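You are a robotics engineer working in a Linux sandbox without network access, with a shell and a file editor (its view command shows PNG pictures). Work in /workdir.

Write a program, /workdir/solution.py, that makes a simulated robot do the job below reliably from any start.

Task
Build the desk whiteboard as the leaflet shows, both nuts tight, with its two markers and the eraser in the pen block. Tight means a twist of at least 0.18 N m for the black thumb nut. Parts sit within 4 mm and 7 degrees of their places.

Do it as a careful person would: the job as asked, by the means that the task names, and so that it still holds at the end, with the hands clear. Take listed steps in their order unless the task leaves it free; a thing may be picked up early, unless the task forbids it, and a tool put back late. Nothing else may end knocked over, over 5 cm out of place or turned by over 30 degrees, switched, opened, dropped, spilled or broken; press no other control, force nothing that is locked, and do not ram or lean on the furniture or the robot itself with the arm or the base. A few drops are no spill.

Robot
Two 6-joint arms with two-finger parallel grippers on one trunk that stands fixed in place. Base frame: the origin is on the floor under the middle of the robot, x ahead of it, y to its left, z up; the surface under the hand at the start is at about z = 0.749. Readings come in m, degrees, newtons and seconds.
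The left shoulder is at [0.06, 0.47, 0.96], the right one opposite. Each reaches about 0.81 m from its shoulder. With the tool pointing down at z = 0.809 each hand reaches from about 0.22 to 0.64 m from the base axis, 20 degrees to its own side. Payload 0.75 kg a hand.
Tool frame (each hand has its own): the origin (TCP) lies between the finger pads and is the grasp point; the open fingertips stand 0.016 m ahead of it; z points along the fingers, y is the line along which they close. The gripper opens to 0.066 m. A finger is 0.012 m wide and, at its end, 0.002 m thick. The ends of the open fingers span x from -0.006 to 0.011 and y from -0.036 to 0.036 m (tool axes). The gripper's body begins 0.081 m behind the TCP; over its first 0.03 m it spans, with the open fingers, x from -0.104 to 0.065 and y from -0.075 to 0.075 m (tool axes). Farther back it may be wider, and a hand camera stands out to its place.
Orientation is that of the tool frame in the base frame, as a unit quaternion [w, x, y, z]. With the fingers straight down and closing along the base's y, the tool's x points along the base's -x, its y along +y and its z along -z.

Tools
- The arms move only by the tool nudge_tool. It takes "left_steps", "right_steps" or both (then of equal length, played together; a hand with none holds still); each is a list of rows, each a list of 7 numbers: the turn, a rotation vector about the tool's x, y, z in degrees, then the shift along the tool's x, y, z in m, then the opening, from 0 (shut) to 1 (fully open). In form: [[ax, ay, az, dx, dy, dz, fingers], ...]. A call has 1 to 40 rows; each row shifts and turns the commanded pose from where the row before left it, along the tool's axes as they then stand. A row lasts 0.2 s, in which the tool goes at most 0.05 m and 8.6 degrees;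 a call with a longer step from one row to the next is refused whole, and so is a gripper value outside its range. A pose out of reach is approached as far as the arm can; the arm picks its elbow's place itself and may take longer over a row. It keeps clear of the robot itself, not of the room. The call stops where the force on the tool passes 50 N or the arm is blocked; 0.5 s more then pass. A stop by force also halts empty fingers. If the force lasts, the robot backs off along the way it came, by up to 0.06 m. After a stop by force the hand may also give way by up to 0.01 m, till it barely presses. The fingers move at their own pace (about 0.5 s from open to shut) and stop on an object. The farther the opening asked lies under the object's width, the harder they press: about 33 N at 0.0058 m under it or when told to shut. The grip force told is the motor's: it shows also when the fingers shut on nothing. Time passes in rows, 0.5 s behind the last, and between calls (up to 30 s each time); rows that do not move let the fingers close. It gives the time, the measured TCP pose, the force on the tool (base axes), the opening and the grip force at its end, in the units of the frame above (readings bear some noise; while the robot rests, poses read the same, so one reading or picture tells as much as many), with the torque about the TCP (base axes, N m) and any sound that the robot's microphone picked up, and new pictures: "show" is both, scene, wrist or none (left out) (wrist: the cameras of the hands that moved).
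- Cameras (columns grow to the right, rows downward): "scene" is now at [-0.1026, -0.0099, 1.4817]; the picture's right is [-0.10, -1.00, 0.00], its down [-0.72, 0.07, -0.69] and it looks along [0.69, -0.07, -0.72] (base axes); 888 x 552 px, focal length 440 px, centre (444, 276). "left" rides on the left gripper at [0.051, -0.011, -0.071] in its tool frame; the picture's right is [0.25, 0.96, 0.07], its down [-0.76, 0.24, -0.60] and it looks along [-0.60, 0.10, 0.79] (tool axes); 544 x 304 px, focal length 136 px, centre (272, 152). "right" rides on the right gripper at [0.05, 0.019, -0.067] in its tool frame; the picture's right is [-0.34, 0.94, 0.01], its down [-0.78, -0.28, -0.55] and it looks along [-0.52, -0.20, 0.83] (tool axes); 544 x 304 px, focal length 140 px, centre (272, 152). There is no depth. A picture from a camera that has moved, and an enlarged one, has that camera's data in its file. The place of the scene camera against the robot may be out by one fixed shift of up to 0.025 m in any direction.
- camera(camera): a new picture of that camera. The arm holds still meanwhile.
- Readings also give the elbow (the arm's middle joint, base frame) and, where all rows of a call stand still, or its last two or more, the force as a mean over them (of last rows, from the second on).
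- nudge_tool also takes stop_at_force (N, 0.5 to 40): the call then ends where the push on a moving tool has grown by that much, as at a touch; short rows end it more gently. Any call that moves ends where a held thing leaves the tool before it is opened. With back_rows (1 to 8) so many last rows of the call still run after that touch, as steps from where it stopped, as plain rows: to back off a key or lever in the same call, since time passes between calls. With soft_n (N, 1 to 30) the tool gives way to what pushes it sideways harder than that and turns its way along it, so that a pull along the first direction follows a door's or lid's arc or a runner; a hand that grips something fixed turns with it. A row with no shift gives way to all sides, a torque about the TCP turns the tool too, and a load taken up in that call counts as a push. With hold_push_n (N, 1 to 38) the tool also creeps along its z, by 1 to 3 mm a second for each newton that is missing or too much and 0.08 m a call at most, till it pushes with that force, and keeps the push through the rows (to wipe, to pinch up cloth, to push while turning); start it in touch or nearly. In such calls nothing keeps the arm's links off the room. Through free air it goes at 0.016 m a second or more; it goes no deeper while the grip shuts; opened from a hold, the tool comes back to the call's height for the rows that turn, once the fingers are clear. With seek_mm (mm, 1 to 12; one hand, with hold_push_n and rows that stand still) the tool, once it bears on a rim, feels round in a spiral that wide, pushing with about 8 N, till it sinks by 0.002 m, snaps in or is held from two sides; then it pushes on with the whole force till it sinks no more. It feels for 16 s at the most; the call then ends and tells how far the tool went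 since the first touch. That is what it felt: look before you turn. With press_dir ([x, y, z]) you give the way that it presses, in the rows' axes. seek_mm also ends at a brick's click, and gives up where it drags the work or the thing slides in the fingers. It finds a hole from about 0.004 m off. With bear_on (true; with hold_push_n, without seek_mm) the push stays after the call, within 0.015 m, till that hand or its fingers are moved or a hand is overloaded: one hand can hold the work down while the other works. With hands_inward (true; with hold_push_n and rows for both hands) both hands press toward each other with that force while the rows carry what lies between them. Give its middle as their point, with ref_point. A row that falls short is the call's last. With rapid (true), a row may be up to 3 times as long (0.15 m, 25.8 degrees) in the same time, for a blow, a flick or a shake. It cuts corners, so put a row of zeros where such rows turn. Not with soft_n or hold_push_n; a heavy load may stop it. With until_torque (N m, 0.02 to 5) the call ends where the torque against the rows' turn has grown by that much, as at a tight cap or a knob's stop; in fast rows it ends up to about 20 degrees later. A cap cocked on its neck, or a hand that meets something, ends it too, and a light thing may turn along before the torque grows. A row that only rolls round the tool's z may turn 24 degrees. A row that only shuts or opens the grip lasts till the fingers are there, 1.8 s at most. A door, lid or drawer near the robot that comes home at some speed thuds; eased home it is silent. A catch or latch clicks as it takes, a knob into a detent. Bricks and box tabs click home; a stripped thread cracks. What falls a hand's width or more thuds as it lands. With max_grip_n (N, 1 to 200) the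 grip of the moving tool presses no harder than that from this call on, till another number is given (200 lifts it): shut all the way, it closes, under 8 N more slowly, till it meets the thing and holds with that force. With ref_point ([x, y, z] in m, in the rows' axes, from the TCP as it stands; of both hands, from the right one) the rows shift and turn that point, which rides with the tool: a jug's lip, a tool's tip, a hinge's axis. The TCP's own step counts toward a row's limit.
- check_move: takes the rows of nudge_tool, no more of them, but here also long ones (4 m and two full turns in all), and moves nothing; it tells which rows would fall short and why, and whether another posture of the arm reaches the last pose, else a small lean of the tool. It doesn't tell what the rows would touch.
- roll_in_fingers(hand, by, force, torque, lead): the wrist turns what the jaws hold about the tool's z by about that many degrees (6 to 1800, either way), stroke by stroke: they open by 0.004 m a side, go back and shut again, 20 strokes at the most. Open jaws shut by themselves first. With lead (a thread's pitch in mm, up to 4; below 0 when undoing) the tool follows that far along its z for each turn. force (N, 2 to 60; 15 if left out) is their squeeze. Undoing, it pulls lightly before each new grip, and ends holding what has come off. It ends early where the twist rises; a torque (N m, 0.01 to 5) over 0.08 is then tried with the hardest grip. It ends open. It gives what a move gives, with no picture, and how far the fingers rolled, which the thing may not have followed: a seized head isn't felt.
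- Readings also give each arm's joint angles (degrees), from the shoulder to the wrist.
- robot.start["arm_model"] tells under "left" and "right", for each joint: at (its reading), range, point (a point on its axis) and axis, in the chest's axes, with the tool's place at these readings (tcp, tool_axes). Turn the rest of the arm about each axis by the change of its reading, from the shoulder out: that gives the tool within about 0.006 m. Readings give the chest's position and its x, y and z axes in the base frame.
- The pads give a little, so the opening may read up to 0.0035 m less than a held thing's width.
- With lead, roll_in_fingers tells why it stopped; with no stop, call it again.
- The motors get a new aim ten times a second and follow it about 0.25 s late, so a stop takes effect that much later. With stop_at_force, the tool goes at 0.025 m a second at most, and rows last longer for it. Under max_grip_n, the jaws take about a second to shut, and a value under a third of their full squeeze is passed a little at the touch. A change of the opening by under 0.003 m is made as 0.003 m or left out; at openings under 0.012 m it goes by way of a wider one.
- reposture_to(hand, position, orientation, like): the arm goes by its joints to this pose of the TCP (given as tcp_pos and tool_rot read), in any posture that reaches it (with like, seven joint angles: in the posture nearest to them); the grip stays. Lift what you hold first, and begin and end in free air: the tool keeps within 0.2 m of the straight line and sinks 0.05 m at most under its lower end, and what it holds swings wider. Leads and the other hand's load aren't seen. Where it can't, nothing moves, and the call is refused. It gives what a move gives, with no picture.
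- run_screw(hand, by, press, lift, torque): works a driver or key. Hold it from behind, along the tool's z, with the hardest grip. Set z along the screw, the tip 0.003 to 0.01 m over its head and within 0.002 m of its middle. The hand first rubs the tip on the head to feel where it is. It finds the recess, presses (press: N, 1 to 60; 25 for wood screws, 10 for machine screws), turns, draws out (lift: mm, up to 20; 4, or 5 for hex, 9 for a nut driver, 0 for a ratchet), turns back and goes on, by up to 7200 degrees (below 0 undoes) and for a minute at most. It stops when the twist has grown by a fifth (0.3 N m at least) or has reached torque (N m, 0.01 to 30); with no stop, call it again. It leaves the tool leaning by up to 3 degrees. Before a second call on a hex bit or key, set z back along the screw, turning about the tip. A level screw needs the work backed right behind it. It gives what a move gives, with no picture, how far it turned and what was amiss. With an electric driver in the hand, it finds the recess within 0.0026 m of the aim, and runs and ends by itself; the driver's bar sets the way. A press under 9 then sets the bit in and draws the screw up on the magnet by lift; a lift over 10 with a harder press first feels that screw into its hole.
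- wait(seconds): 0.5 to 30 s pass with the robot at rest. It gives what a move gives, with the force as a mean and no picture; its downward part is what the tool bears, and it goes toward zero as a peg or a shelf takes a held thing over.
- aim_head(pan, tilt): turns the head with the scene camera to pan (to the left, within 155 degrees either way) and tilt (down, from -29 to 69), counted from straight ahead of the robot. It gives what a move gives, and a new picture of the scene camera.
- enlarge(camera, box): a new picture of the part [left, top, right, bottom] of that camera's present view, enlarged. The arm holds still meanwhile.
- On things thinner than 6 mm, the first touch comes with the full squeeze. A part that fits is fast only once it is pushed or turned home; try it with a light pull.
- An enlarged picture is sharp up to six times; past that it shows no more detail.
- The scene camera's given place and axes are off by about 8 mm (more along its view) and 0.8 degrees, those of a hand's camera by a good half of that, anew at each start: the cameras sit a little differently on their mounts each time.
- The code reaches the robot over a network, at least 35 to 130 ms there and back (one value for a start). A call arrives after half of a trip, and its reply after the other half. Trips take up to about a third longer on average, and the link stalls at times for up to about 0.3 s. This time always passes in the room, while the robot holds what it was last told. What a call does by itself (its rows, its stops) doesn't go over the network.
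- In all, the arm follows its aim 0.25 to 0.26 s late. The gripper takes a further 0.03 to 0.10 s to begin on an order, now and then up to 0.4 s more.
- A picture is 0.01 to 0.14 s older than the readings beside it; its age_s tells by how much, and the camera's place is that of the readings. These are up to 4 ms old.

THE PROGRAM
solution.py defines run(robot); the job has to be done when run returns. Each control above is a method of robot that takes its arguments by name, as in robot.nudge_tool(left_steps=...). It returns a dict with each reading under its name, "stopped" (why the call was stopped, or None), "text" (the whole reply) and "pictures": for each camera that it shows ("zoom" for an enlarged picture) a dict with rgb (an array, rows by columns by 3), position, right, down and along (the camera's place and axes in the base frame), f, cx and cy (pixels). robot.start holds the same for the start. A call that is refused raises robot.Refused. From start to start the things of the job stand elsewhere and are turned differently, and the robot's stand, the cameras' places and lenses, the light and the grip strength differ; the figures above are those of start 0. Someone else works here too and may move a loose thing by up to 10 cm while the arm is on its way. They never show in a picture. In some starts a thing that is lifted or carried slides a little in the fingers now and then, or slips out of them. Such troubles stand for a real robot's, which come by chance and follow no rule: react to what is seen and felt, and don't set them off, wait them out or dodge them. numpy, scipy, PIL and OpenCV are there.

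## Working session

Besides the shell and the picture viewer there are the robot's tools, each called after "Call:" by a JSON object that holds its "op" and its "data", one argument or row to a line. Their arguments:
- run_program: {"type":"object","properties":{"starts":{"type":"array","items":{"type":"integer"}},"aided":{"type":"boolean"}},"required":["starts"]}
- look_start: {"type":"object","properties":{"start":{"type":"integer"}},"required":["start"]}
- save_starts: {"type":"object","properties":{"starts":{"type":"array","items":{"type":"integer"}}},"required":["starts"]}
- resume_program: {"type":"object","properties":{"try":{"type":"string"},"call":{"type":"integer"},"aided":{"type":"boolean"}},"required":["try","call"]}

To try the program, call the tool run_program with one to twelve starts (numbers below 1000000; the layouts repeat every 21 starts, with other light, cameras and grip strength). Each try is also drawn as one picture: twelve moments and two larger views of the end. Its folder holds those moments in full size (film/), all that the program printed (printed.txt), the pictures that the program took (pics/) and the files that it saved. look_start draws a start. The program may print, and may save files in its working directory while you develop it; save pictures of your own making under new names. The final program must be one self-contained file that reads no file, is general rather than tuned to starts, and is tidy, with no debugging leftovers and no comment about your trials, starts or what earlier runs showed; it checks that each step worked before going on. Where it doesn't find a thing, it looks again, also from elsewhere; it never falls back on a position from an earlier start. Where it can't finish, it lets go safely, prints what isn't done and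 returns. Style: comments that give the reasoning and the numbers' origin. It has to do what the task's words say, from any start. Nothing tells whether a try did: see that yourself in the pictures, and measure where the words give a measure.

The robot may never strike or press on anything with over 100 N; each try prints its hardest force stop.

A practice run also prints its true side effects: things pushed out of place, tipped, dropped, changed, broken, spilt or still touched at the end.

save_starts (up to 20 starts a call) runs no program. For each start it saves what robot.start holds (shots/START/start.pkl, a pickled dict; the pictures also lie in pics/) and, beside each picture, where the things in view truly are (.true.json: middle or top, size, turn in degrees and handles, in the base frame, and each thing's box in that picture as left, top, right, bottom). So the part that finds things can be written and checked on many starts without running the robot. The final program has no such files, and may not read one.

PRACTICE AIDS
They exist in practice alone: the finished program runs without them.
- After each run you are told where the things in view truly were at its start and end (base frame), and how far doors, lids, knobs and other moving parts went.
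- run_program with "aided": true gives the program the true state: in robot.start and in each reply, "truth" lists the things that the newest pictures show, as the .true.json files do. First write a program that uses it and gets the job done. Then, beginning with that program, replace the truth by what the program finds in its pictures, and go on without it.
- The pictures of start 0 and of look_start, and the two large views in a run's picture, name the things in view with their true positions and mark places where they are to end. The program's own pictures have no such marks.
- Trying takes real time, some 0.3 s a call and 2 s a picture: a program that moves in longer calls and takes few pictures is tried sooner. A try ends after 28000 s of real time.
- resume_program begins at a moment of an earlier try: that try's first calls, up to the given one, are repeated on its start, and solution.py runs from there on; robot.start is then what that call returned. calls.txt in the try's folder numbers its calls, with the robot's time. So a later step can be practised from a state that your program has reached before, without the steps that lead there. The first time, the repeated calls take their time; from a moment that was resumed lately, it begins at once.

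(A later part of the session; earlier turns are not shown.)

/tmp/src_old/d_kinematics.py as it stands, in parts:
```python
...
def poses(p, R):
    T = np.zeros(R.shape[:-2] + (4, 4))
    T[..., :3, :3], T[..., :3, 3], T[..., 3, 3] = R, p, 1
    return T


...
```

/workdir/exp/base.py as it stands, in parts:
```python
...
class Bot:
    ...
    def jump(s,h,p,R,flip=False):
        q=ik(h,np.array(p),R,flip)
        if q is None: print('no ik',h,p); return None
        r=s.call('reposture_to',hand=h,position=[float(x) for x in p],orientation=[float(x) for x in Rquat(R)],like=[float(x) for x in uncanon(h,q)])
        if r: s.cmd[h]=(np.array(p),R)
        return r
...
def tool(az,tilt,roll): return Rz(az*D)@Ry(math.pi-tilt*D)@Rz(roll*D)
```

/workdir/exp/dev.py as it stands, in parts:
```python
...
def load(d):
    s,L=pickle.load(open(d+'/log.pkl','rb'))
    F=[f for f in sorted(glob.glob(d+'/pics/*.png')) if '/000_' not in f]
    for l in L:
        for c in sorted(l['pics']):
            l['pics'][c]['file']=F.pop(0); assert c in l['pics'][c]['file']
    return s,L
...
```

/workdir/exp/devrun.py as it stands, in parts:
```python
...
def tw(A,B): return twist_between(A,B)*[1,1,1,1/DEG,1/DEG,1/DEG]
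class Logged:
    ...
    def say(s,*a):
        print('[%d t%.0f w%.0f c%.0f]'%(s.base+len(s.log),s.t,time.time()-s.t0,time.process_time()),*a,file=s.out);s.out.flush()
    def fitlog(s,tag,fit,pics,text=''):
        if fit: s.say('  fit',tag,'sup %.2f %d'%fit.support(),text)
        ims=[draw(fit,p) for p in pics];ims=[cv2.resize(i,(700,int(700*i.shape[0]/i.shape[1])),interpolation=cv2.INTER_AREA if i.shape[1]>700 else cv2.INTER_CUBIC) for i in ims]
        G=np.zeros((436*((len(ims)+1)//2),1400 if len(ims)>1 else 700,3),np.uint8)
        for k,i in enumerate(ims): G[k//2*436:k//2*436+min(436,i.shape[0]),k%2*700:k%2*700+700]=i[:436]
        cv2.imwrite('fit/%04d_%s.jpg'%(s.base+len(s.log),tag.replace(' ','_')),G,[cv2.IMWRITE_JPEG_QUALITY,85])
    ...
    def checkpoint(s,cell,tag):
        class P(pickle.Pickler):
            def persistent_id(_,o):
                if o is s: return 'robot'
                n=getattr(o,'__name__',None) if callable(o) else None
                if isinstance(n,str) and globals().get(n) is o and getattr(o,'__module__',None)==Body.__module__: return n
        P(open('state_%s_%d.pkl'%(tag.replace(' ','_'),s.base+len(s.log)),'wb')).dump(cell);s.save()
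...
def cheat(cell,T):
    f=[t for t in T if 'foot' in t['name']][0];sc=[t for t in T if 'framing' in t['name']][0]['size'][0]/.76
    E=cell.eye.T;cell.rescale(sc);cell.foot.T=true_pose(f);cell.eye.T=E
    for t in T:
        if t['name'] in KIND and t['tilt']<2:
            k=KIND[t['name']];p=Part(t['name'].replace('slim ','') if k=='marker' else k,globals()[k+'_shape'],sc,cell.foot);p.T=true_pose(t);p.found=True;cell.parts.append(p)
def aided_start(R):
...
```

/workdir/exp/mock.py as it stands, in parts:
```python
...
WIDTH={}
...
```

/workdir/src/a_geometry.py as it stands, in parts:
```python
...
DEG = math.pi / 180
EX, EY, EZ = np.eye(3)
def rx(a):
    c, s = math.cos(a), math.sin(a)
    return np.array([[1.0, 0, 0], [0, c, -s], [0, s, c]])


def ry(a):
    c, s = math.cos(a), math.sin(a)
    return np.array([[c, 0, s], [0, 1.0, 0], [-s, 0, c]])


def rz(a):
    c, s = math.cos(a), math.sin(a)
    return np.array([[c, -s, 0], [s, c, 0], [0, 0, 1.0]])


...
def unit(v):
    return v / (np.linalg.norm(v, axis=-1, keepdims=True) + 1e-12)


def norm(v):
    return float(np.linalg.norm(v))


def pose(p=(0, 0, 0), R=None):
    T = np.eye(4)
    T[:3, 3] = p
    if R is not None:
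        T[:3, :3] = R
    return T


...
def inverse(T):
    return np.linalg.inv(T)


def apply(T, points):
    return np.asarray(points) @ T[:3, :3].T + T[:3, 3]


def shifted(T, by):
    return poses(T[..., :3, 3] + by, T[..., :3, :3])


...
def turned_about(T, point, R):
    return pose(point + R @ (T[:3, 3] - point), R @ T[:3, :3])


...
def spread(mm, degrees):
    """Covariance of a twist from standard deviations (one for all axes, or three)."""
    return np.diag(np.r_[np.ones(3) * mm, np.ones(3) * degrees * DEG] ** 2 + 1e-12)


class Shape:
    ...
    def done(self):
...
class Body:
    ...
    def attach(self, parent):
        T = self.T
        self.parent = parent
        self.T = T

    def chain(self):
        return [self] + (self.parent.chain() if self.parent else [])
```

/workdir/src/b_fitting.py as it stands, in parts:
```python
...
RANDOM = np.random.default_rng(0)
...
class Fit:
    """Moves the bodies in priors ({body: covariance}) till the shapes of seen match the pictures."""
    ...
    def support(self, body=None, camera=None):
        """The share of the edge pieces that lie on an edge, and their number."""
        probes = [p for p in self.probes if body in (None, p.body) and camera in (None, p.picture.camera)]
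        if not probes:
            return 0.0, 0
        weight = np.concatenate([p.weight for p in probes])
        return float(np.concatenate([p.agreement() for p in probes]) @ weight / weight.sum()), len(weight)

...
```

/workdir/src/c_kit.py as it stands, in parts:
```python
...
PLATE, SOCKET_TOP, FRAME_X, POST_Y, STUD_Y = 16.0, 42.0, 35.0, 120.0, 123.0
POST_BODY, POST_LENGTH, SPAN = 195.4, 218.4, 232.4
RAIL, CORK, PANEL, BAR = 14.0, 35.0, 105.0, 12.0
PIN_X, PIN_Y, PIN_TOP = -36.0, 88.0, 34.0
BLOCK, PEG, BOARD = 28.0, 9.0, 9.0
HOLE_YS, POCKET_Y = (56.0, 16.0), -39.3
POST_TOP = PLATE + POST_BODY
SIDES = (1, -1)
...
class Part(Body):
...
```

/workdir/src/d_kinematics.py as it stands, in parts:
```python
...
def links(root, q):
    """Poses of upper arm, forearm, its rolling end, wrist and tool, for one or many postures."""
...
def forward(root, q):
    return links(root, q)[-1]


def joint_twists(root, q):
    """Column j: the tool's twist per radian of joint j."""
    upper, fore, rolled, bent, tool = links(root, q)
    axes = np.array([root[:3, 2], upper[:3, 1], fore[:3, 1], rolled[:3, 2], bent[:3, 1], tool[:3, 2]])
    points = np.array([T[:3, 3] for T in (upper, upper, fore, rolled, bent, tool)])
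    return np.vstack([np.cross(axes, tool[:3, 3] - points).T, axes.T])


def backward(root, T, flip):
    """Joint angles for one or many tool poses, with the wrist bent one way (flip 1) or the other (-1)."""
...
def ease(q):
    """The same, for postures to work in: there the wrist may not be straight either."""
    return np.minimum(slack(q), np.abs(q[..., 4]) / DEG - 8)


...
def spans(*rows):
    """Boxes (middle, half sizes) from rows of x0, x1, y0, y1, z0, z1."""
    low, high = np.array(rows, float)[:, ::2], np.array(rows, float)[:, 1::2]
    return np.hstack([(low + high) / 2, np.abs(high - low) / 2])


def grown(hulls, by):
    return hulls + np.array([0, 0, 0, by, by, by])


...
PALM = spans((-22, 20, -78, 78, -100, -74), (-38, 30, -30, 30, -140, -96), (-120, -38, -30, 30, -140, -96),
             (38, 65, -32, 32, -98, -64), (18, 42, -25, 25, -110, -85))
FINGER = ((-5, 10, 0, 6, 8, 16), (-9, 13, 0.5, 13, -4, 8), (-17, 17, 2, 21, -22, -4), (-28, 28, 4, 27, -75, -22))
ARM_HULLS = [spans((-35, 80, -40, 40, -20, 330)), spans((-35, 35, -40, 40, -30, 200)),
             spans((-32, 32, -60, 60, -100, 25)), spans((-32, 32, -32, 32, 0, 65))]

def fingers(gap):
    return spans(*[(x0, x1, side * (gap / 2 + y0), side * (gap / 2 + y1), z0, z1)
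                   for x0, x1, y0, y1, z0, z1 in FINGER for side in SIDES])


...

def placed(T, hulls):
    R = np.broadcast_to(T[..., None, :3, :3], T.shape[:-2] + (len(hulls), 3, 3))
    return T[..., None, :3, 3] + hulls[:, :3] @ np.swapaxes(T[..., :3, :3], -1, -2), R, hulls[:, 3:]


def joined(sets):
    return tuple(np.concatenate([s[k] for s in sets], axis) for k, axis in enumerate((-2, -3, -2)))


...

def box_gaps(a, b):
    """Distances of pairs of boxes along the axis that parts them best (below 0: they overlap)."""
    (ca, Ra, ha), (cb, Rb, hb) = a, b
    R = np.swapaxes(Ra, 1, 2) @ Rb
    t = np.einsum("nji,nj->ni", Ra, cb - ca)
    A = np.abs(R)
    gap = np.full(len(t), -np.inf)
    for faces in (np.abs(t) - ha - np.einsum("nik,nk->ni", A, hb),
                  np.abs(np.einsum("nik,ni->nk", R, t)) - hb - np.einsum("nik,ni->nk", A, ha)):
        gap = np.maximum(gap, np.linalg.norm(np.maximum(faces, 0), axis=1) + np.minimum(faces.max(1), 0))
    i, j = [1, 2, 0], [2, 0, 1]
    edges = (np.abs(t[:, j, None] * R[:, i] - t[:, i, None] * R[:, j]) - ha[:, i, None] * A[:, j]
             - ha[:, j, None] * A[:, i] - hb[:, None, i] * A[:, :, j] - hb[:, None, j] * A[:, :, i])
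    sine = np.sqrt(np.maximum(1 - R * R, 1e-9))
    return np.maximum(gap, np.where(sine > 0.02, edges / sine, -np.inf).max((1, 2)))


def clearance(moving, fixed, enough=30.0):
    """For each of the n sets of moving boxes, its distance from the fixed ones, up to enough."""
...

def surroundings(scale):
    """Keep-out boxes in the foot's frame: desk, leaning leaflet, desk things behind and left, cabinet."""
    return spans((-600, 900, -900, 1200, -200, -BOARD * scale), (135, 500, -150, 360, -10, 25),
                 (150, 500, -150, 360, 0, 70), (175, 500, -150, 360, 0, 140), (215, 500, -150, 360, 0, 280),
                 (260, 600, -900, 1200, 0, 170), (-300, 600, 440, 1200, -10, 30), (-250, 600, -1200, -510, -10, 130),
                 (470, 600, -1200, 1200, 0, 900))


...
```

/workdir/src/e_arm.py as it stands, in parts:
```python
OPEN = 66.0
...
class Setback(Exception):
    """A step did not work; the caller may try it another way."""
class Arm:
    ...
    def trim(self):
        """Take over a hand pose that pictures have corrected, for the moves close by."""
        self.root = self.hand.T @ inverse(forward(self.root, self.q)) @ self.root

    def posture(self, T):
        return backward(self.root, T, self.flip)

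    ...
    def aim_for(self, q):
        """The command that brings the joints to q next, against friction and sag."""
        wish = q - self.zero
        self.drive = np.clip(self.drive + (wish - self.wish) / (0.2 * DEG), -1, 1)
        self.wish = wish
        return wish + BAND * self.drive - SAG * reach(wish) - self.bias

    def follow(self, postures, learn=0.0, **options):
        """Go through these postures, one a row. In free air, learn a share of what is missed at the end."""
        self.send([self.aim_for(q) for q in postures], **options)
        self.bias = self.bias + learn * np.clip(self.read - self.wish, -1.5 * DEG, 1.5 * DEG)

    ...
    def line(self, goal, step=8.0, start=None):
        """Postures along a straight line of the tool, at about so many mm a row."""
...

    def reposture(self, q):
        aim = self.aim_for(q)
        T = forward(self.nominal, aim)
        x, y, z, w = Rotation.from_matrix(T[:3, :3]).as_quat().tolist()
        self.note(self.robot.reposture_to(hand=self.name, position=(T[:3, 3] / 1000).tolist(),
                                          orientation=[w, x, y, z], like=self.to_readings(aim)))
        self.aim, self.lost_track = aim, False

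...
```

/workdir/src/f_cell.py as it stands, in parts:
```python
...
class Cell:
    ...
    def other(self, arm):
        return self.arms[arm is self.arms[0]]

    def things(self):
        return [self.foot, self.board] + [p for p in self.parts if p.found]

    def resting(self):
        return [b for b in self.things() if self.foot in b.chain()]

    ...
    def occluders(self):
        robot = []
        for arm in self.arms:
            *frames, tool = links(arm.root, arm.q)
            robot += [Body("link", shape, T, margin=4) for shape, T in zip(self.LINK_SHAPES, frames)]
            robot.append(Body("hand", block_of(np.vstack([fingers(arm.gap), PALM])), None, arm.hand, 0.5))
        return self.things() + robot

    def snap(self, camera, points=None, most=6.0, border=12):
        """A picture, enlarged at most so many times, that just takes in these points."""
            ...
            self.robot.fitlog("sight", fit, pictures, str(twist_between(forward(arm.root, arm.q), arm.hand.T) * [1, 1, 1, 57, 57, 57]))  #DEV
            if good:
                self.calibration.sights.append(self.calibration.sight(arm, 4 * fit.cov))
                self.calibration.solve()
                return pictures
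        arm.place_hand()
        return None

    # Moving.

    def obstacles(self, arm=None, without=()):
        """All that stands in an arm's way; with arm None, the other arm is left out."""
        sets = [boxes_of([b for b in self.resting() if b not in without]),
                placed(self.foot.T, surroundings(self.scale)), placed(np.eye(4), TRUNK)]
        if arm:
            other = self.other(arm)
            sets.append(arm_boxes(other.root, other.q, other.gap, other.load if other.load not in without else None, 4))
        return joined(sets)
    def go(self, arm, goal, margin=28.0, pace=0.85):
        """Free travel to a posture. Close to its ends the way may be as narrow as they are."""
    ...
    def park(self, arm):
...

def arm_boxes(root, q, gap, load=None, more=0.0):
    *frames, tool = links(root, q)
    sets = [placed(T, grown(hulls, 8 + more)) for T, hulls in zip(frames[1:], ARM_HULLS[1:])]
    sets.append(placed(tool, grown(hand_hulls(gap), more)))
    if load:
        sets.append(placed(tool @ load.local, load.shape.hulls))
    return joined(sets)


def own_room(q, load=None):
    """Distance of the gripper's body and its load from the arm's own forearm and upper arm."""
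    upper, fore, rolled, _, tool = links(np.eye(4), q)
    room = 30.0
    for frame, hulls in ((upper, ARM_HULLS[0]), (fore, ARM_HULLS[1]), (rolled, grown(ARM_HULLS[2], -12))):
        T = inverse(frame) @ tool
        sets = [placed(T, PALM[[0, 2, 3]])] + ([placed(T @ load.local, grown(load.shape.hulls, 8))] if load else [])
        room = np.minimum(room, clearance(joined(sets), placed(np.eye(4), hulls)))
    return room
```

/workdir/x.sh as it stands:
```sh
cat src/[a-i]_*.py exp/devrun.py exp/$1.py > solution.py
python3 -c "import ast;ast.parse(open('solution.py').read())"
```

```bash
cd /workdir && export OMP_NUM_THREADS=1 && python3 - <<'EOF'
s=open('src/d_kinematics.py').read()
a=s.index('def fingers(gap):');b=s.index('def placed(')
s=s[:a]+'''FINGERS = {side: spans(*[(x0, x1, side * y0, side * y1, z0, z1) for x0, x1, y0, y1, z0, z1 in FINGER])
           for side in SIDES}


def fingers(gap):
    return np.vstack([FINGERS[side] + [0, side * gap / 2, 0, 0, 0, 0] for side in SIDES])


'''+s[b:]
s=s.replace('''

FINGERS = {''','''FINGERS = {''')
s=s.replace('''def box_gaps(a, b):''','''def hand_boxes(tool, gap, more=0.0):
    # The far parts of the hand and arm are known less well than the fingertips, so they count as bigger.
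    half = np.asarray(gap)[..., None] / 2 * tool[..., :3, 1]
    return joined([placed(shifted(tool, side * half), grown(FINGERS[side], more)) for side in SIDES]
                  + [placed(tool, grown(PALM, 2 + more))])


def arm_boxes(root, q, gap, load=None, more=0.0):
    *frames, tool = links(root, q)
    sets = [placed(T, grown(hulls, 8 + more)) for T, hulls in zip(frames[1:], ARM_HULLS[1:])]
    sets.append(hand_boxes(tool, gap, more))
    if load:
        sets.append(placed(tool @ load.local, load.shape.hulls))
    return joined(sets)


def box_gaps(a, b):''')
f=open('src/f_cell.py').read()
a=f.index('\n\ndef arm_boxes');b=f.index('def own_room')
s=s.replace('def surroundings(scale):',f[b:]+'\n\ndef surroundings(scale):')
open('src/f_cell.py','w').write(f[:a])
open('src/d_kinematics.py','w').write(s)
s=open('src/e_arm.py').read()
s=s.replace("/ (0.2 * DEG), -1, 1)","/ (0.1 * DEG), -1, 1)")
s=s.replace('''    def reposture(self, q):''','''    def arrive(self, goal, onward, good, tries=5):
        """Come to rest at a pose, as if on the way onward from there, till good() holds.

        A short correction only makes the joints stick and jump. So each of them is drawn back a
        little and brought in the same way again, which repeats to about 0.6 mm."""
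        q = self.posture(goal)
        run = q - self.posture(shifted(goal, -onward))
        run = np.copysign(np.maximum(np.abs(run), 0.22 * DEG), run)
        for n in range(tries):
            self.follow([q - k * run for k in (0.7, 1, 1, 0.55, 0.2, 0)], 1 / (n + 1.15))
            self.robot.say("    arrive", tw(goal, self.hand.T), "bias", self.bias / DEG)  #DEV
            if good():
                return True
        return False

    def reposture(self, q):''')
open('src/e_arm.py','w').write(s)
EOF
cat > src/g_plan.py <<'EOF'


# ----------------------------------------------------------------------------
# Choosing grips. The frame stands at the edge of the arms' reach, so the hands
# have to lean, and a part can often not be built in with the grip (or the arm)
# that takes it up. It then changes hands in the air.
# ----------------------------------------------------------------------------
STANDOFF = 42.0       # a hand comes and leaves along its fingers over this way; the tips then clear any part
ROOMY, SNUG = 15.0, 9.0       # how much wider than a part the fingers are to take it, and to let it go
# Tool axes for closing along a part's x, y or z, before it is leant about that line.
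CLOSING = {"x": rz(90 * DEG) @ ry(math.pi), "y": ry(math.pi), "z": rx(90 * DEG) @ ry(90 * DEG)}


def back(T, by=STANDOFF):
    return shifted(T, -by * T[..., :3, 2])


def up(T, by):
    return shifted(T, by * EZ)


class Grips:
    """The ways to hold a part: tool poses in its frame (turns x grips), with widths and costs."""

    def __init__(self, part):
        scale, rows = part.shape.scale, []
        for closing, width, point, cost in GRIP_POINTS[part.recipe]:
            for lean, roll, short in itertools.product(range(0, 360, 15), (0, math.pi), (0, 4, 8)):
                T = back(pose(scale * np.array(point), CLOSING[closing] @ ry(lean * DEG) @ rz(roll)), short)
                rows.append((T, scale * width, cost + (short / 6) ** 2))
        T, self.width, self.cost = (np.array(column) for column in zip(*rows))
        self.turns = np.array([turned_about(np.eye(4), part.shape.middle * EZ, R) for R in TURNS[part.recipe]])
        self.T = self.turns[:, None] @ T


def along_y(closing, width, z, ys, reach, cost=0.0):
    """Grip points along a part; one that is reach off the middle costs 1, as the weight then twists it."""
    return [(closing, width, (0, y, z), cost + (y / reach) ** 2) for y in ys]


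GRIP_POINTS = {
    post_shape: [(c, 18, (0, 0, z), ((z - 110) / 60) ** 2) for c in "xy" for z in (45, 80, 110, 140, 175)],
    rail_shape: [p for c in "xz" for p in along_y(c, RAIL, RAIL / 2, (0, 20, 40, 65), 40)],
    cork_shape: along_y("x", 6, CORK / 2, (0, 25, 50, 75), 50) + along_y("z", CORK, CORK / 2, (0, 20, 40, 60), 35),
    panel_shape: along_y("x", 6, PANEL - 15, (0, 25, 50, 75), 35),
    bar_shape: along_y("x", 20, BAR / 2, (0, 15, 45, 70), 35) + along_y("z", BAR, BAR / 2, (0, 15, 45), 35, 1),
    sign_shape: along_y("x", 12.3, 23, (0, 18, 34), 30) + along_y("z", 27, 22.5, (0, 12), 30, 0.5),
    nut_shape: [("y", 26, (0, 0, z), (z - 9) / 4) for z in (9, 12)],
    block_shape: along_y("x", 36, 16, (0, 30, -30, 55, -55, 75, -75, 90, -90), 50),
    marker_shape: [("y", 13.3, (0, 0, z), abs(z - 75) / 30) for z in (50, 78, 98)],
    eraser_shape: (along_y("x", 25.6, 20, (0, 18), 20) + along_y("y", 59.6, 20, (0,), 20, 1)
                   + along_y("z", 32, 16, (0, 18), 20, 0.5)),
}
# The turns that leave a part as good as it was.
ONE_WAY, TWO_WAYS = [np.eye(3)], [np.eye(3), rz(math.pi)]
FOUR_WAYS, ROUND = TWO_WAYS + [rx(math.pi), ry(math.pi)], [rz(k * 15 * DEG) for k in range(24)]
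TURNS = {post_shape: ONE_WAY, rail_shape: FOUR_WAYS, cork_shape: FOUR_WAYS, panel_shape: FOUR_WAYS,
         bar_shape: TWO_WAYS, sign_shape: TWO_WAYS, nut_shape: ROUND, block_shape: ONE_WAY,
         marker_shape: ROUND, eraser_shape: TWO_WAYS}


def rate(arm, ways, gaps, fixed, flips=SIDES, least=1.5):
    """Cost (inf: no good) and first posture of each way, which is a few tool poses along one movement."""
    shape, ways = ways.shape[:-3], ways.reshape((-1,) + ways.shape[-3:])
    gaps = np.broadcast_to(gaps, shape).ravel()
    best, first = np.full(len(ways), np.inf), np.zeros((len(ways), 6))
    for flip in flips:
        q = backward(arm.base, ways, flip)
        spare, room = ease(q).min(1), np.full(len(q), least + 12.0)
        swing = np.abs(np.diff(q, axis=1)).max((1, 2))
        left = np.flatnonzero((spare > 2) & (swing < 50 * DEG))
        for k in range(q.shape[1])[::-1]:
            boxes = arm_boxes(arm.base, q[left, k], gaps[left])
            room[left] = np.minimum(room[left], clearance(boxes, fixed, least + 12))
            left = left[room[left] > least]
        left = left[np.minimum(own_room(q[left, 0]), own_room(q[left, -1])) > 3]
        cost = 12 / spare[left] + 5 / (room[left] - least + 1) + swing[left] + 0.3 * (flip < 0)
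        better = cost < best[left]
        best[left[better]], first[left[better]] = cost[better], q[left[better], 0]
    return best.reshape(shape), first.reshape(shape + (6,))


def best_of(cost):
    return np.unravel_index(np.argmin(cost), cost.shape)


class Plan:
    """What each grip on a part is worth to each arm, for taking it up and for building it in."""

    def __init__(self, cell, job):
        self.cell, self.job, self.part = cell, job, job.part
        self.grips = grips = Grips(job.part)
        self.fixed = cell.obstacles(without=[job.part])
        own = placed(np.eye(4), job.part.shape.hulls)
        clear = clearance(hand_boxes(grips.T[0], grips.width + ROOMY), own) > 4
        self.cost = np.where(clear, grips.cost, np.inf)
        self.building = {arm: self.cost + self.rate_building(arm, grips.T, grips.width)[0].min(0) for arm in cell.arms}

    def rate_building(self, arm, T, width):
        """Cost, first posture and the height over the seat down to which the hand can stay on the part."""
        job = self.job
        best, first, low = np.full(T.shape[:-2], np.inf), np.zeros(T.shape[:-2] + (6,)), np.zeros(T.shape[:-2])
        for height in np.arange(0, job.slide + 1, 8.0):
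            way = [job.seat(h) @ T for h in np.linspace(job.depth + 25, height, 3 + int(job.depth / 50))]
            way = np.stack(way + [back(way[-1]), back(way[-1], 15), way[-1]], -3)
            cost, q = rate(arm, way, width + SNUG, self.fixed)
            better = cost + height / 25 < best
            best[better], first[better], low[better] = cost[better] + height / 25, q[better], height
        return best + job.extra_cost(arm, job.seat(0) @ T), first, low

    def rate_taking(self, arm):
        T = self.part.T @ self.grips.T
        way = np.stack([back(T), up(T, self.job.lift), back(T, 15), T], -3)
        cost, q = rate(arm, way, np.minimum(self.grips.width + ROOMY, OPEN), self.fixed)
        return cost + self.cost, q

    def meeting(self, giver, held, width, worth):
        """The best hand-over from these grips: (cost, which of them, taker's grip, width, both postures)."""
        taker = self.cell.other(giver)
        good = np.flatnonzero(worth < min(worth.min() + 5, np.inf))
        turn, grip = (k.ravel() for k in np.meshgrid(range(len(self.grips.turns)), good))
        T, widths = self.grips.T[turn, grip], self.grips.width[grip]
        apart = clearance(hand_boxes(T, widths + ROOMY), hand_boxes(held, width + ROOMY), 40)
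        order = np.argsort(np.where(apart > HANDS_APART, worth[grip] + 40 / np.maximum(apart, 1), np.inf))
        for k in order[:min(6, (apart > HANDS_APART).sum())]:
            found = self.meeting_place(giver, taker, (held, T[k]), (width + ROOMY, widths[k] + ROOMY))
            if found:
                return 4 + worth[grip[k]] + 40 / apart[k] + 0.3 * found[0], T[k], widths[k], found[1:]
        return np.inf, None, None, None

    def meeting_place(self, giver, taker, grips, gaps, count=1200):
        # High over the desk, between the arms, in any attitude.
        R = Rotation.random(count, RANDOM).as_matrix()
        middle = RANDOM.uniform((360, -80, 1030), (470, 80, 1150), (count, 3))
        H = poses(middle - R @ (grips[0] + grips[1])[:3, 3] / 2, R)
        cost, postures = 0, []
        for arm, G, gap in zip((giver, taker), grips, gaps):
            way = [H @ G, back(H @ G)]
            own, q = rate(arm, np.stack(way if arm is giver else way[::-1], -3), gap, self.fixed, least=25)
            # Turning the forearm over takes time, and a hand that points up hides nothing but strains nothing either.
            cost, postures = cost + own + 0.3 * np.abs(q[:, 3]) + 0.1 * np.abs(q[:, 5]), postures + [q]
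            keep = np.isfinite(cost)
            H, cost, postures = H[keep], cost[keep], [q[keep] for q in postures]
        for k in np.argsort(cost)[:8]:
            a, b = (arm_boxes(arm.base, q[k], gap) for arm, q, gap in zip((giver, taker), postures, gaps))
            if clearance(a, b)[0] > HANDS_APART and clearance(placed(H[k], self.part.shape.hulls), self.fixed)[0] > 25:
                return cost[k], postures[0][k], postures[1][k]
        return None

    def onward(self, arm, held, width, patient):
        """A hand-over that leads on from a grip; if patient, also by way of a grip that is then handed back."""
        found = self.meeting(arm, held, width, self.building[self.cell.other(arm)])
        worth = self.cost + RANDOM.uniform(0, 2, len(self.cost))
        for _ in range(12 if patient and found[0] == np.inf else 0):
            cost, *between = self.meeting(arm, held, width, worth)
            if cost < np.inf:
                cost += self.onward(self.cell.other(arm), *between[:2], False)[0]
            if cost < found[0]:
                found = (cost, *between)
            worth = self.cost + RANDOM.uniform(0, 4, len(self.cost))
        return found

    def first_grip(self, shun):
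        """The arm, grip, width and posture to take the part up with; shun(arm, grips) adds to their cost."""
        options, rated = [], []
        for arm in self.cell.arms:
            cost, q = self.rate_taking(arm)
            cost = cost + shun(arm, self.grips.T)
            k = best_of(cost + self.building[arm])
            options.append(((cost + self.building[arm])[k], arm, k, q[k]))
            # Of grips that differ only in depth, one is enough to try a hand-over from.
            for group in np.argsort(cost.reshape(-1, 3).min(1))[:24]:
                k = np.unravel_index(3 * group + np.argmin(cost.reshape(-1, 3)[group]), cost.shape)
                rated.append((cost[k], arm, k, q[k]))
        rated.sort(key=lambda option: option[0])
        for patient in (False, True):
            least = 5 + min(b.min() for b in self.building.values()) + 7 * patient
            for cost, arm, k, q in rated[:4 if patient else None]:
                if cost + least < min(option[0] for option in options):
                    cost += self.onward(arm, self.grips.T[k], self.grips.width[k[1]], patient)[0]
                    options.append((cost, arm, k, q))
        cost, arm, k, q = min(options, key=lambda option: option[0])
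        self.cell.robot.say("  plan", self.part.name, "direct", np.array([o[0] for o in options[:2]]), "take", "%.1f" % rated[0][0], "build", np.array([b.min() for b in self.building.values()]), "best %.1f" % cost, arm.name, self.grips.T[k][:3, 3], "z", self.grips.T[k][:3, 2], "y", self.grips.T[k][:3, 1])  #DEV
        if cost == np.inf:
            raise Setback(f"no grip on the {self.part.name} leads to its place")
        return arm, self.grips.T[k], self.grips.width[k[1]], q


HANDS_APART = 14.0
EOF
cat > src/h_jobs.py <<'EOF'


class Job:
    """How one part is built in. Sizes are nominal; seat(h) is the part's pose h mm over its place."""

    DEPTH = 0.0        # how far it goes in
    SLIDE = 0.0        # how much of that it may slide by itself, where no hand fits any more
    LIFT = 30.0        # how far it is raised straight when it is taken up
    KEYS = [(0, 0, 0)]       # the spots of the part that meet their mates first

    def __init__(self, cell, part, mates, place):
        self.cell, self.part, self.mates, self.place = cell, part, mates, place
        self.depth, self.slide, self.lift = cell.scale * self.DEPTH, self.SLIDE, self.LIFT

    def seat(self, height):
        return self.mates[0].T @ pose(self.cell.scale * self.place[:3, 3] + height * EZ, self.place[:3, :3])

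    def extra_cost(self, arm, tool):
        return 0.0


class PostJob(Job):
    DEPTH, LIFT = SOCKET_TOP - PLATE, 45.0


class SlatJob(Job):
    """Rails, cork and panel run down the grooves of both posts."""

    SLIDE, KEYS = 72.0, [(0, side * SPAN / 2, 0) for side in SIDES]

    def __init__(self, cell, part, mates, place):
        super().__init__(cell, part, mates, place)
        self.depth = cell.scale * (self.DEPTH or POST_TOP - place[2, 3])

    def seat(self, height):
        z = self.cell.scale * (self.place[2, 3] - PLATE) + height
        left, right = (apply(post.T, z * EZ) for post in self.mates)
        across = left - right
        return pose((left + right) / 2, rz(math.atan2(-across[0], across[1])))


class PanelJob(SlatJob):
    SLIDE = 0.0


class BarJob(SlatJob):
    DEPTH, SLIDE, KEYS = POST_LENGTH - POST_BODY, 16.0, [(0, side * STUD_Y, 0) for side in SIDES]


class SignJob(Job):
    DEPTH, KEYS = PEG, [(0, side * 30, 0) for side in SIDES]


class NutJob(Job):
    DEPTH = POST_LENGTH - POST_BODY - BAR


class BlockJob(Job):
    DEPTH, KEYS = PIN_TOP - PLATE, [(0, side * PIN_Y, 0) for side in SIDES]


class MarkerJob(Job):
    DEPTH, LIFT = 22.0, 42.0


class EraserJob(Job):
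    DEPTH, KEYS = 10.0, [(0, side * 29, 0) for side in SIDES]


# The leaflet, step by step: the part, how it goes in, the steps whose parts take it, and its place on them.
STEPS = {
    "left post": ("post", PostJob, ["foot"], pose((FRAME_X, POST_Y, PLATE))),
    "right post": ("post", PostJob, ["foot"], pose((FRAME_X, -POST_Y, PLATE), rz(math.pi))),
    "lower rail": ("rail", SlatJob, ["left post", "right post"], pose(SOCKET_TOP * EZ)),
    "cork": ("cork", SlatJob, ["left post", "right post"], pose((SOCKET_TOP + RAIL) * EZ)),
    "upper rail": ("rail", SlatJob, ["left post", "right post"], pose((SOCKET_TOP + RAIL + CORK) * EZ)),
    "panel": ("panel", PanelJob, ["left post", "right post"], pose((SOCKET_TOP + 2 * RAIL + CORK) * EZ)),
    "bar": ("bar", BarJob, ["left post", "right post"], pose(POST_TOP * EZ)),
    "sign": ("sign", SignJob, ["bar"], pose((BAR - PEG) * EZ)),
    "left nut": ("nut", NutJob, ["left post"], pose((0, STUD_Y - POST_Y, POST_BODY + BAR))),
    "right nut": ("nut", NutJob, ["right post"], pose((0, STUD_Y - POST_Y, POST_BODY + BAR))),
    "block": ("block", BlockJob, ["foot"], pose((PIN_X, 0, PLATE))),
    "blue marker": ("blue marker", MarkerJob, ["block"], pose((0, HOLE_YS[0], BLOCK - MarkerJob.DEPTH))),
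    "red marker": ("red marker", MarkerJob, ["block"], pose((0, HOLE_YS[1], BLOCK - MarkerJob.DEPTH))),
    "eraser": ("eraser", EraserJob, ["block"], pose((0, POCKET_Y, BLOCK - EraserJob.DEPTH))),
}
EOF
cat > exp/p1.py <<'EOF'
def main(R):
    c=Cell(R);cheat(c,R.start['truth']);done={'foot':c.foot}
    for step,(kind,J,mates,place) in STEPS.items():
        P=[p for p in c.parts if p.name==kind and not p.built]
        if not P:
            p=Part(kind,globals()[kind.split()[-1]+'_shape'],c.scale,c.foot);p.local=pose([-150,0,0]);c.parts.append(p);P=[p];R.say('missing',step)
        job=J(c,P[0],[done[m] for m in mates],place)
        try: Plan(c,job).first_grip(lambda a,T:0)
        except Setback as e: pass
        P[0].T=job.seat(0);P[0].built=P[0].found=True;done[step]=P[0]
EOF
sh x.sh p1; (python3 exp/mock.py 5 & python3 exp/mock.py 8; wait); cut -c1-200 /tmp/mock5/out.txt /tmp/mock8/out.txt
```

```text
[0 t0 w0 c1]   plan post direct [3.66  inf] take 1.0 build [0.92  inf] best 3.7 left [ -2.     0.   112.45] z [ 0.5   0.   -0.87] y [0. 1. 0.]
[0 t0 w1 c2]   plan post direct [inf inf] take 0.8 build [ inf 0.87] best 9.8 left [  0.     0.   138.71] z [ 0.5   0.   -0.87] y [0. 1. 0.]
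[0 t0 w6 c7]   plan rail direct [inf inf] take 2.8 build [4.14 4.25] best 16.3 left [ -0.   -18.78  10.8 ] z [ 0.   -0.26 -0.97] y [-1. -0.  0.]
[0 t0 w9 c9]   plan cork direct [inf inf] take inf build [3.41 3.31] best inf left [ 0.    0.   17.34] z [ 0.  0. -1.] y [-1.  0.  0.]
[0 t0 w14 c14]   plan rail direct [inf inf] take 2.1 build [3.16 3.11] best 12.3 left [ 0.   22.64  9.76] z [-0.   -0.71 -0.71] y [-1.  0.  0.]
[0 t0 w14 c14]   plan panel direct [inf inf] take 0.7 build [inf inf] best inf left [ 0.    0.   89.17] z [ 0.  0. -1.] y [-1.  0.  0.]
[0 t0 w15 c15]   plan bar direct [inf inf] take 2.5 build [5.54 3.24] best 12.5 left [ -0.   -15.9    9.81] z [ 0.    0.26 -0.97] y [ 1. -0.  0.]
[0 t0 w16 c16]   plan sign direct [inf inf] take 1.6 build [5.89 3.07] best 14.2 right [ -0.   -18.87  26.65] z [ 0.    0.26 -0.97] y [-1.  0. -0.]
[0 t0 w41 c41]   plan nut direct [inf inf] take 4.5 build [1.31  inf] best inf left [0.   0.   8.92] z [ 0.  0. -1.] y [0. 1. 0.]
[0 t0 w41 c41]   plan nut direct [  inf 10.49] take 4.6 build [ inf 1.14] best 10.5 right [ 3.46  2.   18.82] z [-0.43 -0.25 -0.87] y [-0.5   0.87  0.  ]
[0 t0 w42 c42]   plan block direct [inf inf] take 2.4 build [6.76 6.57] best 14.8 left [-0.   -0.   19.85] z [ 0.  0. -1.] y [-1.  0.  0.]
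[0 t0 w43 c43]   plan blue marker direct [1.82  inf] take 0.8 build [1.03 1.31] best 1.8 left [ 0.    0.   77.28] z [-0.   -0.5  -0.87] y [-1.  0.  0.]
[0 t0 w44 c44]   plan red marker direct [4.68  inf] take 0.8 build [3.16 1.61] best 4.7 left [-1.93 -3.35 78.32] z [ 0.48  0.84 -0.26] y [-0.87  0.5  -0.  ]
[0 t0 w44 c44]   plan eraser direct [inf inf] take 1.6 build [inf inf] best inf left [ 0.    0.   19.82] z [ 0.  0. -1.] y [-1.  0.  0.]
[0 t0 w2 c2]   plan post direct [inf inf] take 0.8 build [1.3  0.86] best 8.9 left [  0.     0.   174.77] z [-0.   -0.5  -0.87] y [-1.  0.  0.]
[0 t0 w3 c3]   plan post direct [inf inf] take 0.8 build [ inf 0.73] best 9.2 left [  0.     0.   109.86] z [-1.  0. -0.] y [ 0. -1. -0.]
[0 t0 w8 c8]   plan rail direct [inf inf] take 2.6 build [5.93 1.37] best 12.0 left [  0.   -19.97  10.99] z [-0.  0. -1.] y [-1. -0.  0.]
[0 t0 w11 c11]   plan cork direct [inf inf] take inf build [5.01 1.6 ] best inf left [ 0.    0.   17.48] z [ 0.  0. -1.] y [-1.  0.  0.]
[0 t0 w17 c17]   plan rail direct [inf inf] take 2.1 build [4.36 1.05] best 11.4 left [-0.   19.97 10.99] z [ 0.  0. -1.] y [1. 0. 0.]
[0 t0 w17 c17]   plan panel direct [ inf 1.65] take 0.7 build [ inf 0.77] best 1.7 right [ 0.    0.   89.88] z [-0.   -0.26 -0.97] y [-1.  0.  0.]
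[0 t0 w18 c18]   plan bar direct [ inf 6.38] take 4.0 build [5.8  0.79] best 6.4 right [-0.   13.94  9.86] z [ 0.    0.26 -0.97] y [1. 0. 0.]
[0 t0 w18 c18]   plan sign direct [ inf 7.75] take 3.2 build [ inf 3.18] best 7.8 right [ -0.   -17.98  26.97] z [-0. -0. -1.] y [-1.  0.  0.]
[0 t0 w19 c19]   plan nut direct [inf inf] take inf build [1.37 1.93] best inf left [0.   0.   8.99] z [ 0.  0. -1.] y [0. 1. 0.]
[0 t0 w19 c19]   plan nut direct [ inf 8.05] take 4.4 build [ inf 1.05] best 8.0 right [-0.   -0.   19.98] z [ 0.  0. -1.] y [-0.97  0.26  0.  ]
[0 t0 w20 c20]   plan block direct [inf inf] take 2.2 build [6.92 6.56] best 15.0 right [-0.   -0.   19.98] z [ 0.  0. -1.] y [1. 0. 0.]
[0 t0 w21 c21]   plan blue marker direct [2.07 3.21] take 0.8 build [1.22 0.87] best 2.1 left [ 0.   0.  77.9] z [-0.5  -0.5  -0.71] y [-0.71  0.71  0.  ]
[0 t0 w22 c22]   plan red marker direct [ inf 3.34] take 0.8 build [ inf 1.46] best 3.3 right [ 0.   0.  77.9] z [-0.84 -0.48 -0.26] y [ 0.5  -0.87  0.  ]
[0 t0 w22 c22]   plan eraser direct [inf inf] take 2.4 build [inf inf] best inf left [ 0.    0.   19.97] z [ 0.  0. -1.] y [-1.  0.  0.]
```

```bash
cd /workdir && export OMP_NUM_THREADS=1 && python3 - <<'EOF'
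s=open('src/f_cell.py').read()
s=s.replace('''    # Moving.
''','''    def survey(self, priors, views, tries=10):
        """Measure the bodies in priors in new pictures, and the hands that see or hold them as well."""
        pictures, others = [self.snap(*view) for view in views], self.occluders()
        involved = {node for body in [*priors, *(p.camera for p in pictures)] for node in body.chain()}
        arms = [arm for arm in self.arms if arm.hand in involved]
        anchors = [b for b in self.resting() if b not in priors]
        hands = {}
        for arm in arms:
            own = [p for p in pictures if p.camera is arm.camera]
            fit = Fit(own, anchors, others, {arm.hand: spread(0.7, 0.2)}, tries=3, rounds=2, spacing=12)
            hands[arm.hand] = fit.cov + spread(0.25, 0.05)
        fit = Fit(pictures, list(priors), others, {**priors, **hands}, tries=tries, spacing=7)
        self.robot.fitlog("survey " + self.robot.tag, Fit(pictures, self.things(), others, {}, tries=1), pictures, " ".join("%s %.2f %d" % (b.name, *fit.support(b)) for b in priors) + "".join(" trim" + str(tw(forward(a.base, a.q), a.hand.T)) for a in arms))  #DEV
        for arm in arms:
            arm.trim()
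        return fit

    # Moving.
''')
open('src/f_cell.py','w').write(s)
EOF
cat > exp/e9.py <<'EOF'
def held_doubt(arm,mm,degrees):
    R,lever=arm.hand.T[:3,:3],arm.load.T[:3,3]-arm.hand.T[:3,3]
    A=np.block([[R,np.cross(R.T,lever).T],[0*R,R]])
    return A@spread([mm,.7,mm],[1,degrees,1])@A.T
def corners(b): return apply(b.T,b.shape.corners)
def hull_pic(R,c,a,cam,tag,most=6,pts=None):
    H=np.vstack([fingers(a.gap),PALM]);T=a.hand.T
    p=c.snap(cam,apply(T,pts if pts is not None else [[-120,0,-140],[60,0,-140],[0,80,-80],[0,-80,-80],[0,0,20]]),most)
    cv2.imwrite('raw_%s.png'%tag,p.rgb[...,::-1].astype(np.uint8));pickle.dump(dict(C=inverse(T)@cam.T,f=p.f,centre=p.centre,gap=a.gap,links=[inverse(T)@L for L in links(a.root,a.q)]),open('raw_%s.pkl'%tag,'wb'))
def state(R,a,tag,goal=None):
    R.say('   ',tag,'err',tw(forward(a.root,a.planned) if goal is None else goal,a.hand.T),'dq',(a.read-a.aim)/DEG,'F',a.force,'tau',joint_twists(a.nominal,a.read).T@np.r_[a.force/1000,a.torque],'gap %.1f'%a.gap)
def take(R,c,job):
    part=job.part;plan=Plan(c,job);a,G,w,q=plan.first_grip(lambda a,T:0)
    a.opening=min(OPEN,w+ROOMY);c.go(a,q);state(R,a,'pre');R.tag='take'
    T0=part.T;c.survey({part:spread([2,2,.5],[.5,.5,2])},[(a.camera,corners(part),3),(c.eye,corners(part),5)]);R.say('  moved',tw(T0,part.T))
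    T=part.T@G
    a.follow(a.line(back(T,20)),.8);state(R,a,'near');a.follow(a.line(T,6),.6);state(R,a,'at')
    if norm(tw(T,a.hand.T)[:3])>1.8: a.arrive(T,6*T[:3,2],lambda:norm(tw(T,a.hand.T)[:3])<1.8)
    if 'WIDTH' in globals(): WIDTH[a.name]=w
    a.grip(0);state(R,a,'shut w%.1f'%w);part.attach(a.hand);a.load=part
    R.say('  in hand',tw(G,inverse(part.local)))
    a.follow(a.line(up(T,job.lift),6),.5);state(R,a,'lifted');R.tag='held'
    c.survey({part:held_doubt(a,2,3)},[(a.camera,corners(part),3),(c.eye,corners(part),5)]);R.say('  in hand',tw(G,inverse(part.local)))
    return plan,a,G,w
def main(R):
    c=aided_start(R);done={'foot':c.foot}
    a=c.arms[0];E=c.eye.T[:3,3];P=np.array([330,60,1130.]);v=unit(P-E)
    for k,(roll,gap) in enumerate(((0,66),(90,66),(180,20),(180,0))):
        z=unit(np.cross(v,EZ));T=pose(P,np.column_stack([v,np.cross(z,v),z])@rz(roll*DEG))
        q=max((backward(a.base,T,f) for f in SIDES),key=ease);R.say('show',ease(q));a.opening=gap
        try: c.go(a,q);hull_pic(R,c,a,c.eye,'h%d'%k);hull_pic(R,c,a,c.eye,'f%d'%k,6,[[0,0,-20]])
        except Setback as e: R.say(e)
    kind,J,mates,place=STEPS['left post'];part=[p for p in c.parts if p.name==kind][0];job=J(c,part,[c.foot],place)
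    plan,a,G,w=take(R,c,job)
    cost,q,low=plan.rate_building(a,plan.grips.turns@inverse(part.local),w);R.say(cost);c.go(a,q[0]);state(R,a,'hover')
    def look(tag,mm,deg):
        R.tag=tag;K=np.array([job.seat(job.depth)[:3,3],part.T[:3,3]]);K=np.vstack([K+25,K-25])
        c.survey({part:held_doubt(a,mm,deg)},[(a.camera,None),(a.camera,K,4),(c.eye,K,6),(c.eye,corners(part),5)]);R.say('  in hand',tw(G,inverse(part.local)),'vs seat',tw(job.seat(0),part.T))
    tool=lambda h:job.seat(h)@inverse(part.local)
    look('hover',1,1.5);R.checkpoint((c,job,G,w),'hover')
    a.follow(a.line(tool(job.depth+12)),.8);state(R,a,'near')
    a.arrive(tool(job.depth+3),-7*EZ,lambda:norm(tw(job.seat(0),part.T)[:2])<.8);look('entry',.5,.5)
    for h in (job.depth-6,10,0,-4,-8,-12,-18):
        a.follow(a.line(tool(h),3));state(R,a,'h%.0f'%h);R.say('      part',tw(job.seat(0),part.T))
    look('pressed',2,2)
    a.follow(a.line(tool(0),4));state(R,a,'relax')
    a.grip(w+SNUG);state(R,a,'open');part.attach(c.foot);a.load=None
    a.follow(a.line(back(forward(a.root,a.planned))));R.tag='after'
    c.survey({part:spread([1,1,3],1)},[(a.camera,corners(part),3),(c.eye,corners(part),5)]);R.say('vs seat',tw(job.seat(0),part.T))
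    c.park(a)
EOF
sh x.sh e9;python3 exp/mock.py 5; tail -n +24 /tmp/mock5/out.txt | cut -c1-160 | head -20
```

```text
[72 t83 w12 c12] foot vs truth [-7.46  0.06  7.49  0.    0.   -0.  ] 0.9791146660638022 zero [ 0. -0. -0. -0.  0.  0.] sd [0.92 0.95 0.71 0.15 0.15 0.14]
[72 t83 w12 c12] show 38.708471217810256
[75 t90 w12 c12] show 38.708471217810256
[80 t99 w12 c12] show 38.708471217810256
[83 t103 w12 c12] show 38.708471217810256
[86 t104 w12 c12]   plan post direct [3.01  inf] take 1.0 build [0.91  inf] best 3.0 left [  0.     0.   137.08] z [ 0.5   0.   -0.87] y [0. 1. 0.]
[87 t110 w12 c12]     pre err [-0.  0. -0.  0.  0.  0.] dq [-0.14 -0.1   0.33 -0.2  -0.15  0.18] F [0 0 0] tau [0. 0. 0. 0. 0. 0.] gap 32.6
[89 t110 w12 c13]   fit survey take (0.75, 722) post 0.75 186 trim[0. 0. 0. 0. 0. 0.]
[89 t110 w12 c13]   moved [0. 0. 0. 0. 0. 0.]
[90 t111 w12 c13]     near err [ 0.   -0.    0.03 -0.   -0.    0.  ] dq [-0.14  1.25 -0.33  0.2   0.15  0.18] F [0 0 0] tau [0. 0. 0. 0. 0. 0.] gap 32.6
[91 t113 w12 c13]     at err [-0. -0.  0. -0.  0.  0.] dq [-0.14  1.25 -0.33  0.2   0.15  0.18] F [0 0 0] tau [0. 0. 0. 0. 0. 0.] gap 32.6
[92 t114 w12 c13]     shut w17.6 err [-0. -0.  0. -0.  0.  0.] dq [-0.14  1.25 -0.33  0.2   0.15  0.18] F [0 0 0] tau [0. 0. 0. 0. 0. 0.] gap 17.6
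[92 t114 w12 c13]   in hand [-0.  0.  0.  0.  0.  0.]
[93 t116 w12 c13]     lifted err [ 0.02 -0.01  0.55 -0.02 -0.05  0.  ] dq [-0.14  0.8   0.33 -0.2  -0.15 -0.18] F [0 0 0] tau [0. 0. 0. 0. 0. 0.] gap 17.6
[95 t116 w12 c13]   fit survey held (0.7499999999999998, 570) post 0.75 166 trim[ 0. -0. -0. -0. -0.  0.]
[95 t116 w12 c13]   in hand [-0.  0.  0.  0.  0.  0.]
[95 t116 w12 c13] [0.92]
[96 t122 w12 c13]     hover err [ 0.    0.   -0.14  0.01  0.01 -0.  ] dq [ 0.14 -0.14 -0.33  0.2   0.15 -0.18] F [0 0 0] tau [0. 0. 0. 0. 0. 0.] gap 17.6
[100 t122 w13 c13]   fit survey hover (0.7500000000000007, 1390) post 0.75 352 trim[0. 0. 0. 0. 0. 0.]
[100 t122 w13 c13]   in hand [-0.  0.  0.  0.  0.  0.] vs seat [-0.02  0.02 50.31  0.01  0.01 -0.  ]
```

Call:
{"op": "run_program", "data": {
  "starts": [5],
  "aided": true
}}

```text
start 5: the program ran to its end; ended at 177 s after 126 calls; force stops 0; side effects: none; picture: runs/014_start5/film.png
truly, at the start (base frame, m): grooved post middle [0.592, 0.334, 0.859], turned 176.0 degrees; grooved post middle [0.513, 0.339, 0.859], turned 174.0 degrees; cross rail middle [0.488, 0.292, 0.768], turned 180.0 degrees; cork strip middle [0.461, -0.273, 0.768], turned -164.0 degrees; cross rail middle [0.486, 0.232, 0.768], turned 1.0 degrees; white panel middle [0.451, -0.337, 0.803], turned 176.0 degrees; top bar middle [0.497, 0.182, 0.767], turned -169.0 degrees; yellow sign middle [0.52, -0.297, 0.769], turned 175.0 degrees; pen block middle [0.316, 0.042, 0.765], turned -95.0 degrees; slim blue marker middle [0.369, 0.348, 0.81], turned 80.0 degrees; slim red marker middle [0.434, 0.344, 0.81], turned -84.0 degrees; green eraser middle [0.4, -0.131, 0.767], turned -31.0 degrees; black thumb nut middle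 [0.48, -0.228, 0.758], turned 9.0 degrees; black thumb nut middle [0.43, 0.092, 0.758], turned 130.0 degrees; framing board middle [0.471, -0.006, 0.76], turned -94.0 degrees; memo board foot middle [0.531, -0.009, 0.772], turned -94.0 degrees
truly, at the end (base frame, m): grooved post middle [0.573, 0.107, 0.875], turned 86.0 degrees; grooved post middle [0.513, 0.339, 0.859], turned 174.0 degrees; cross rail middle [0.488, 0.292, 0.768], turned 180.0 degrees; cork strip middle [0.461, -0.273, 0.768], turned -164.0 degrees; cross rail middle [0.486, 0.232, 0.768], turned 1.0 degrees; white panel middle [0.451, -0.337, 0.803], turned 176.0 degrees; top bar middle [0.497, 0.182, 0.767], turned -169.0 degrees; yellow sign middle [0.52, -0.297, 0.769], turned 175.0 degrees; pen block middle [0.316, 0.042, 0.765], turned -95.0 degrees; slim blue marker middle [0.369, 0.348, 0.81], turned 80.0 degrees; slim red marker middle [0.434, 0.344, 0.81], turned -84.0 degrees; green eraser middle [0.4, -0.131, 0.767], turned -31.0 degrees; black thumb nut middle [0.48, -0.229, 0.758], turned 9.0 degrees; black thumb nut middle [0.43, 0.092, 0.758], turned 130.0 degrees
```

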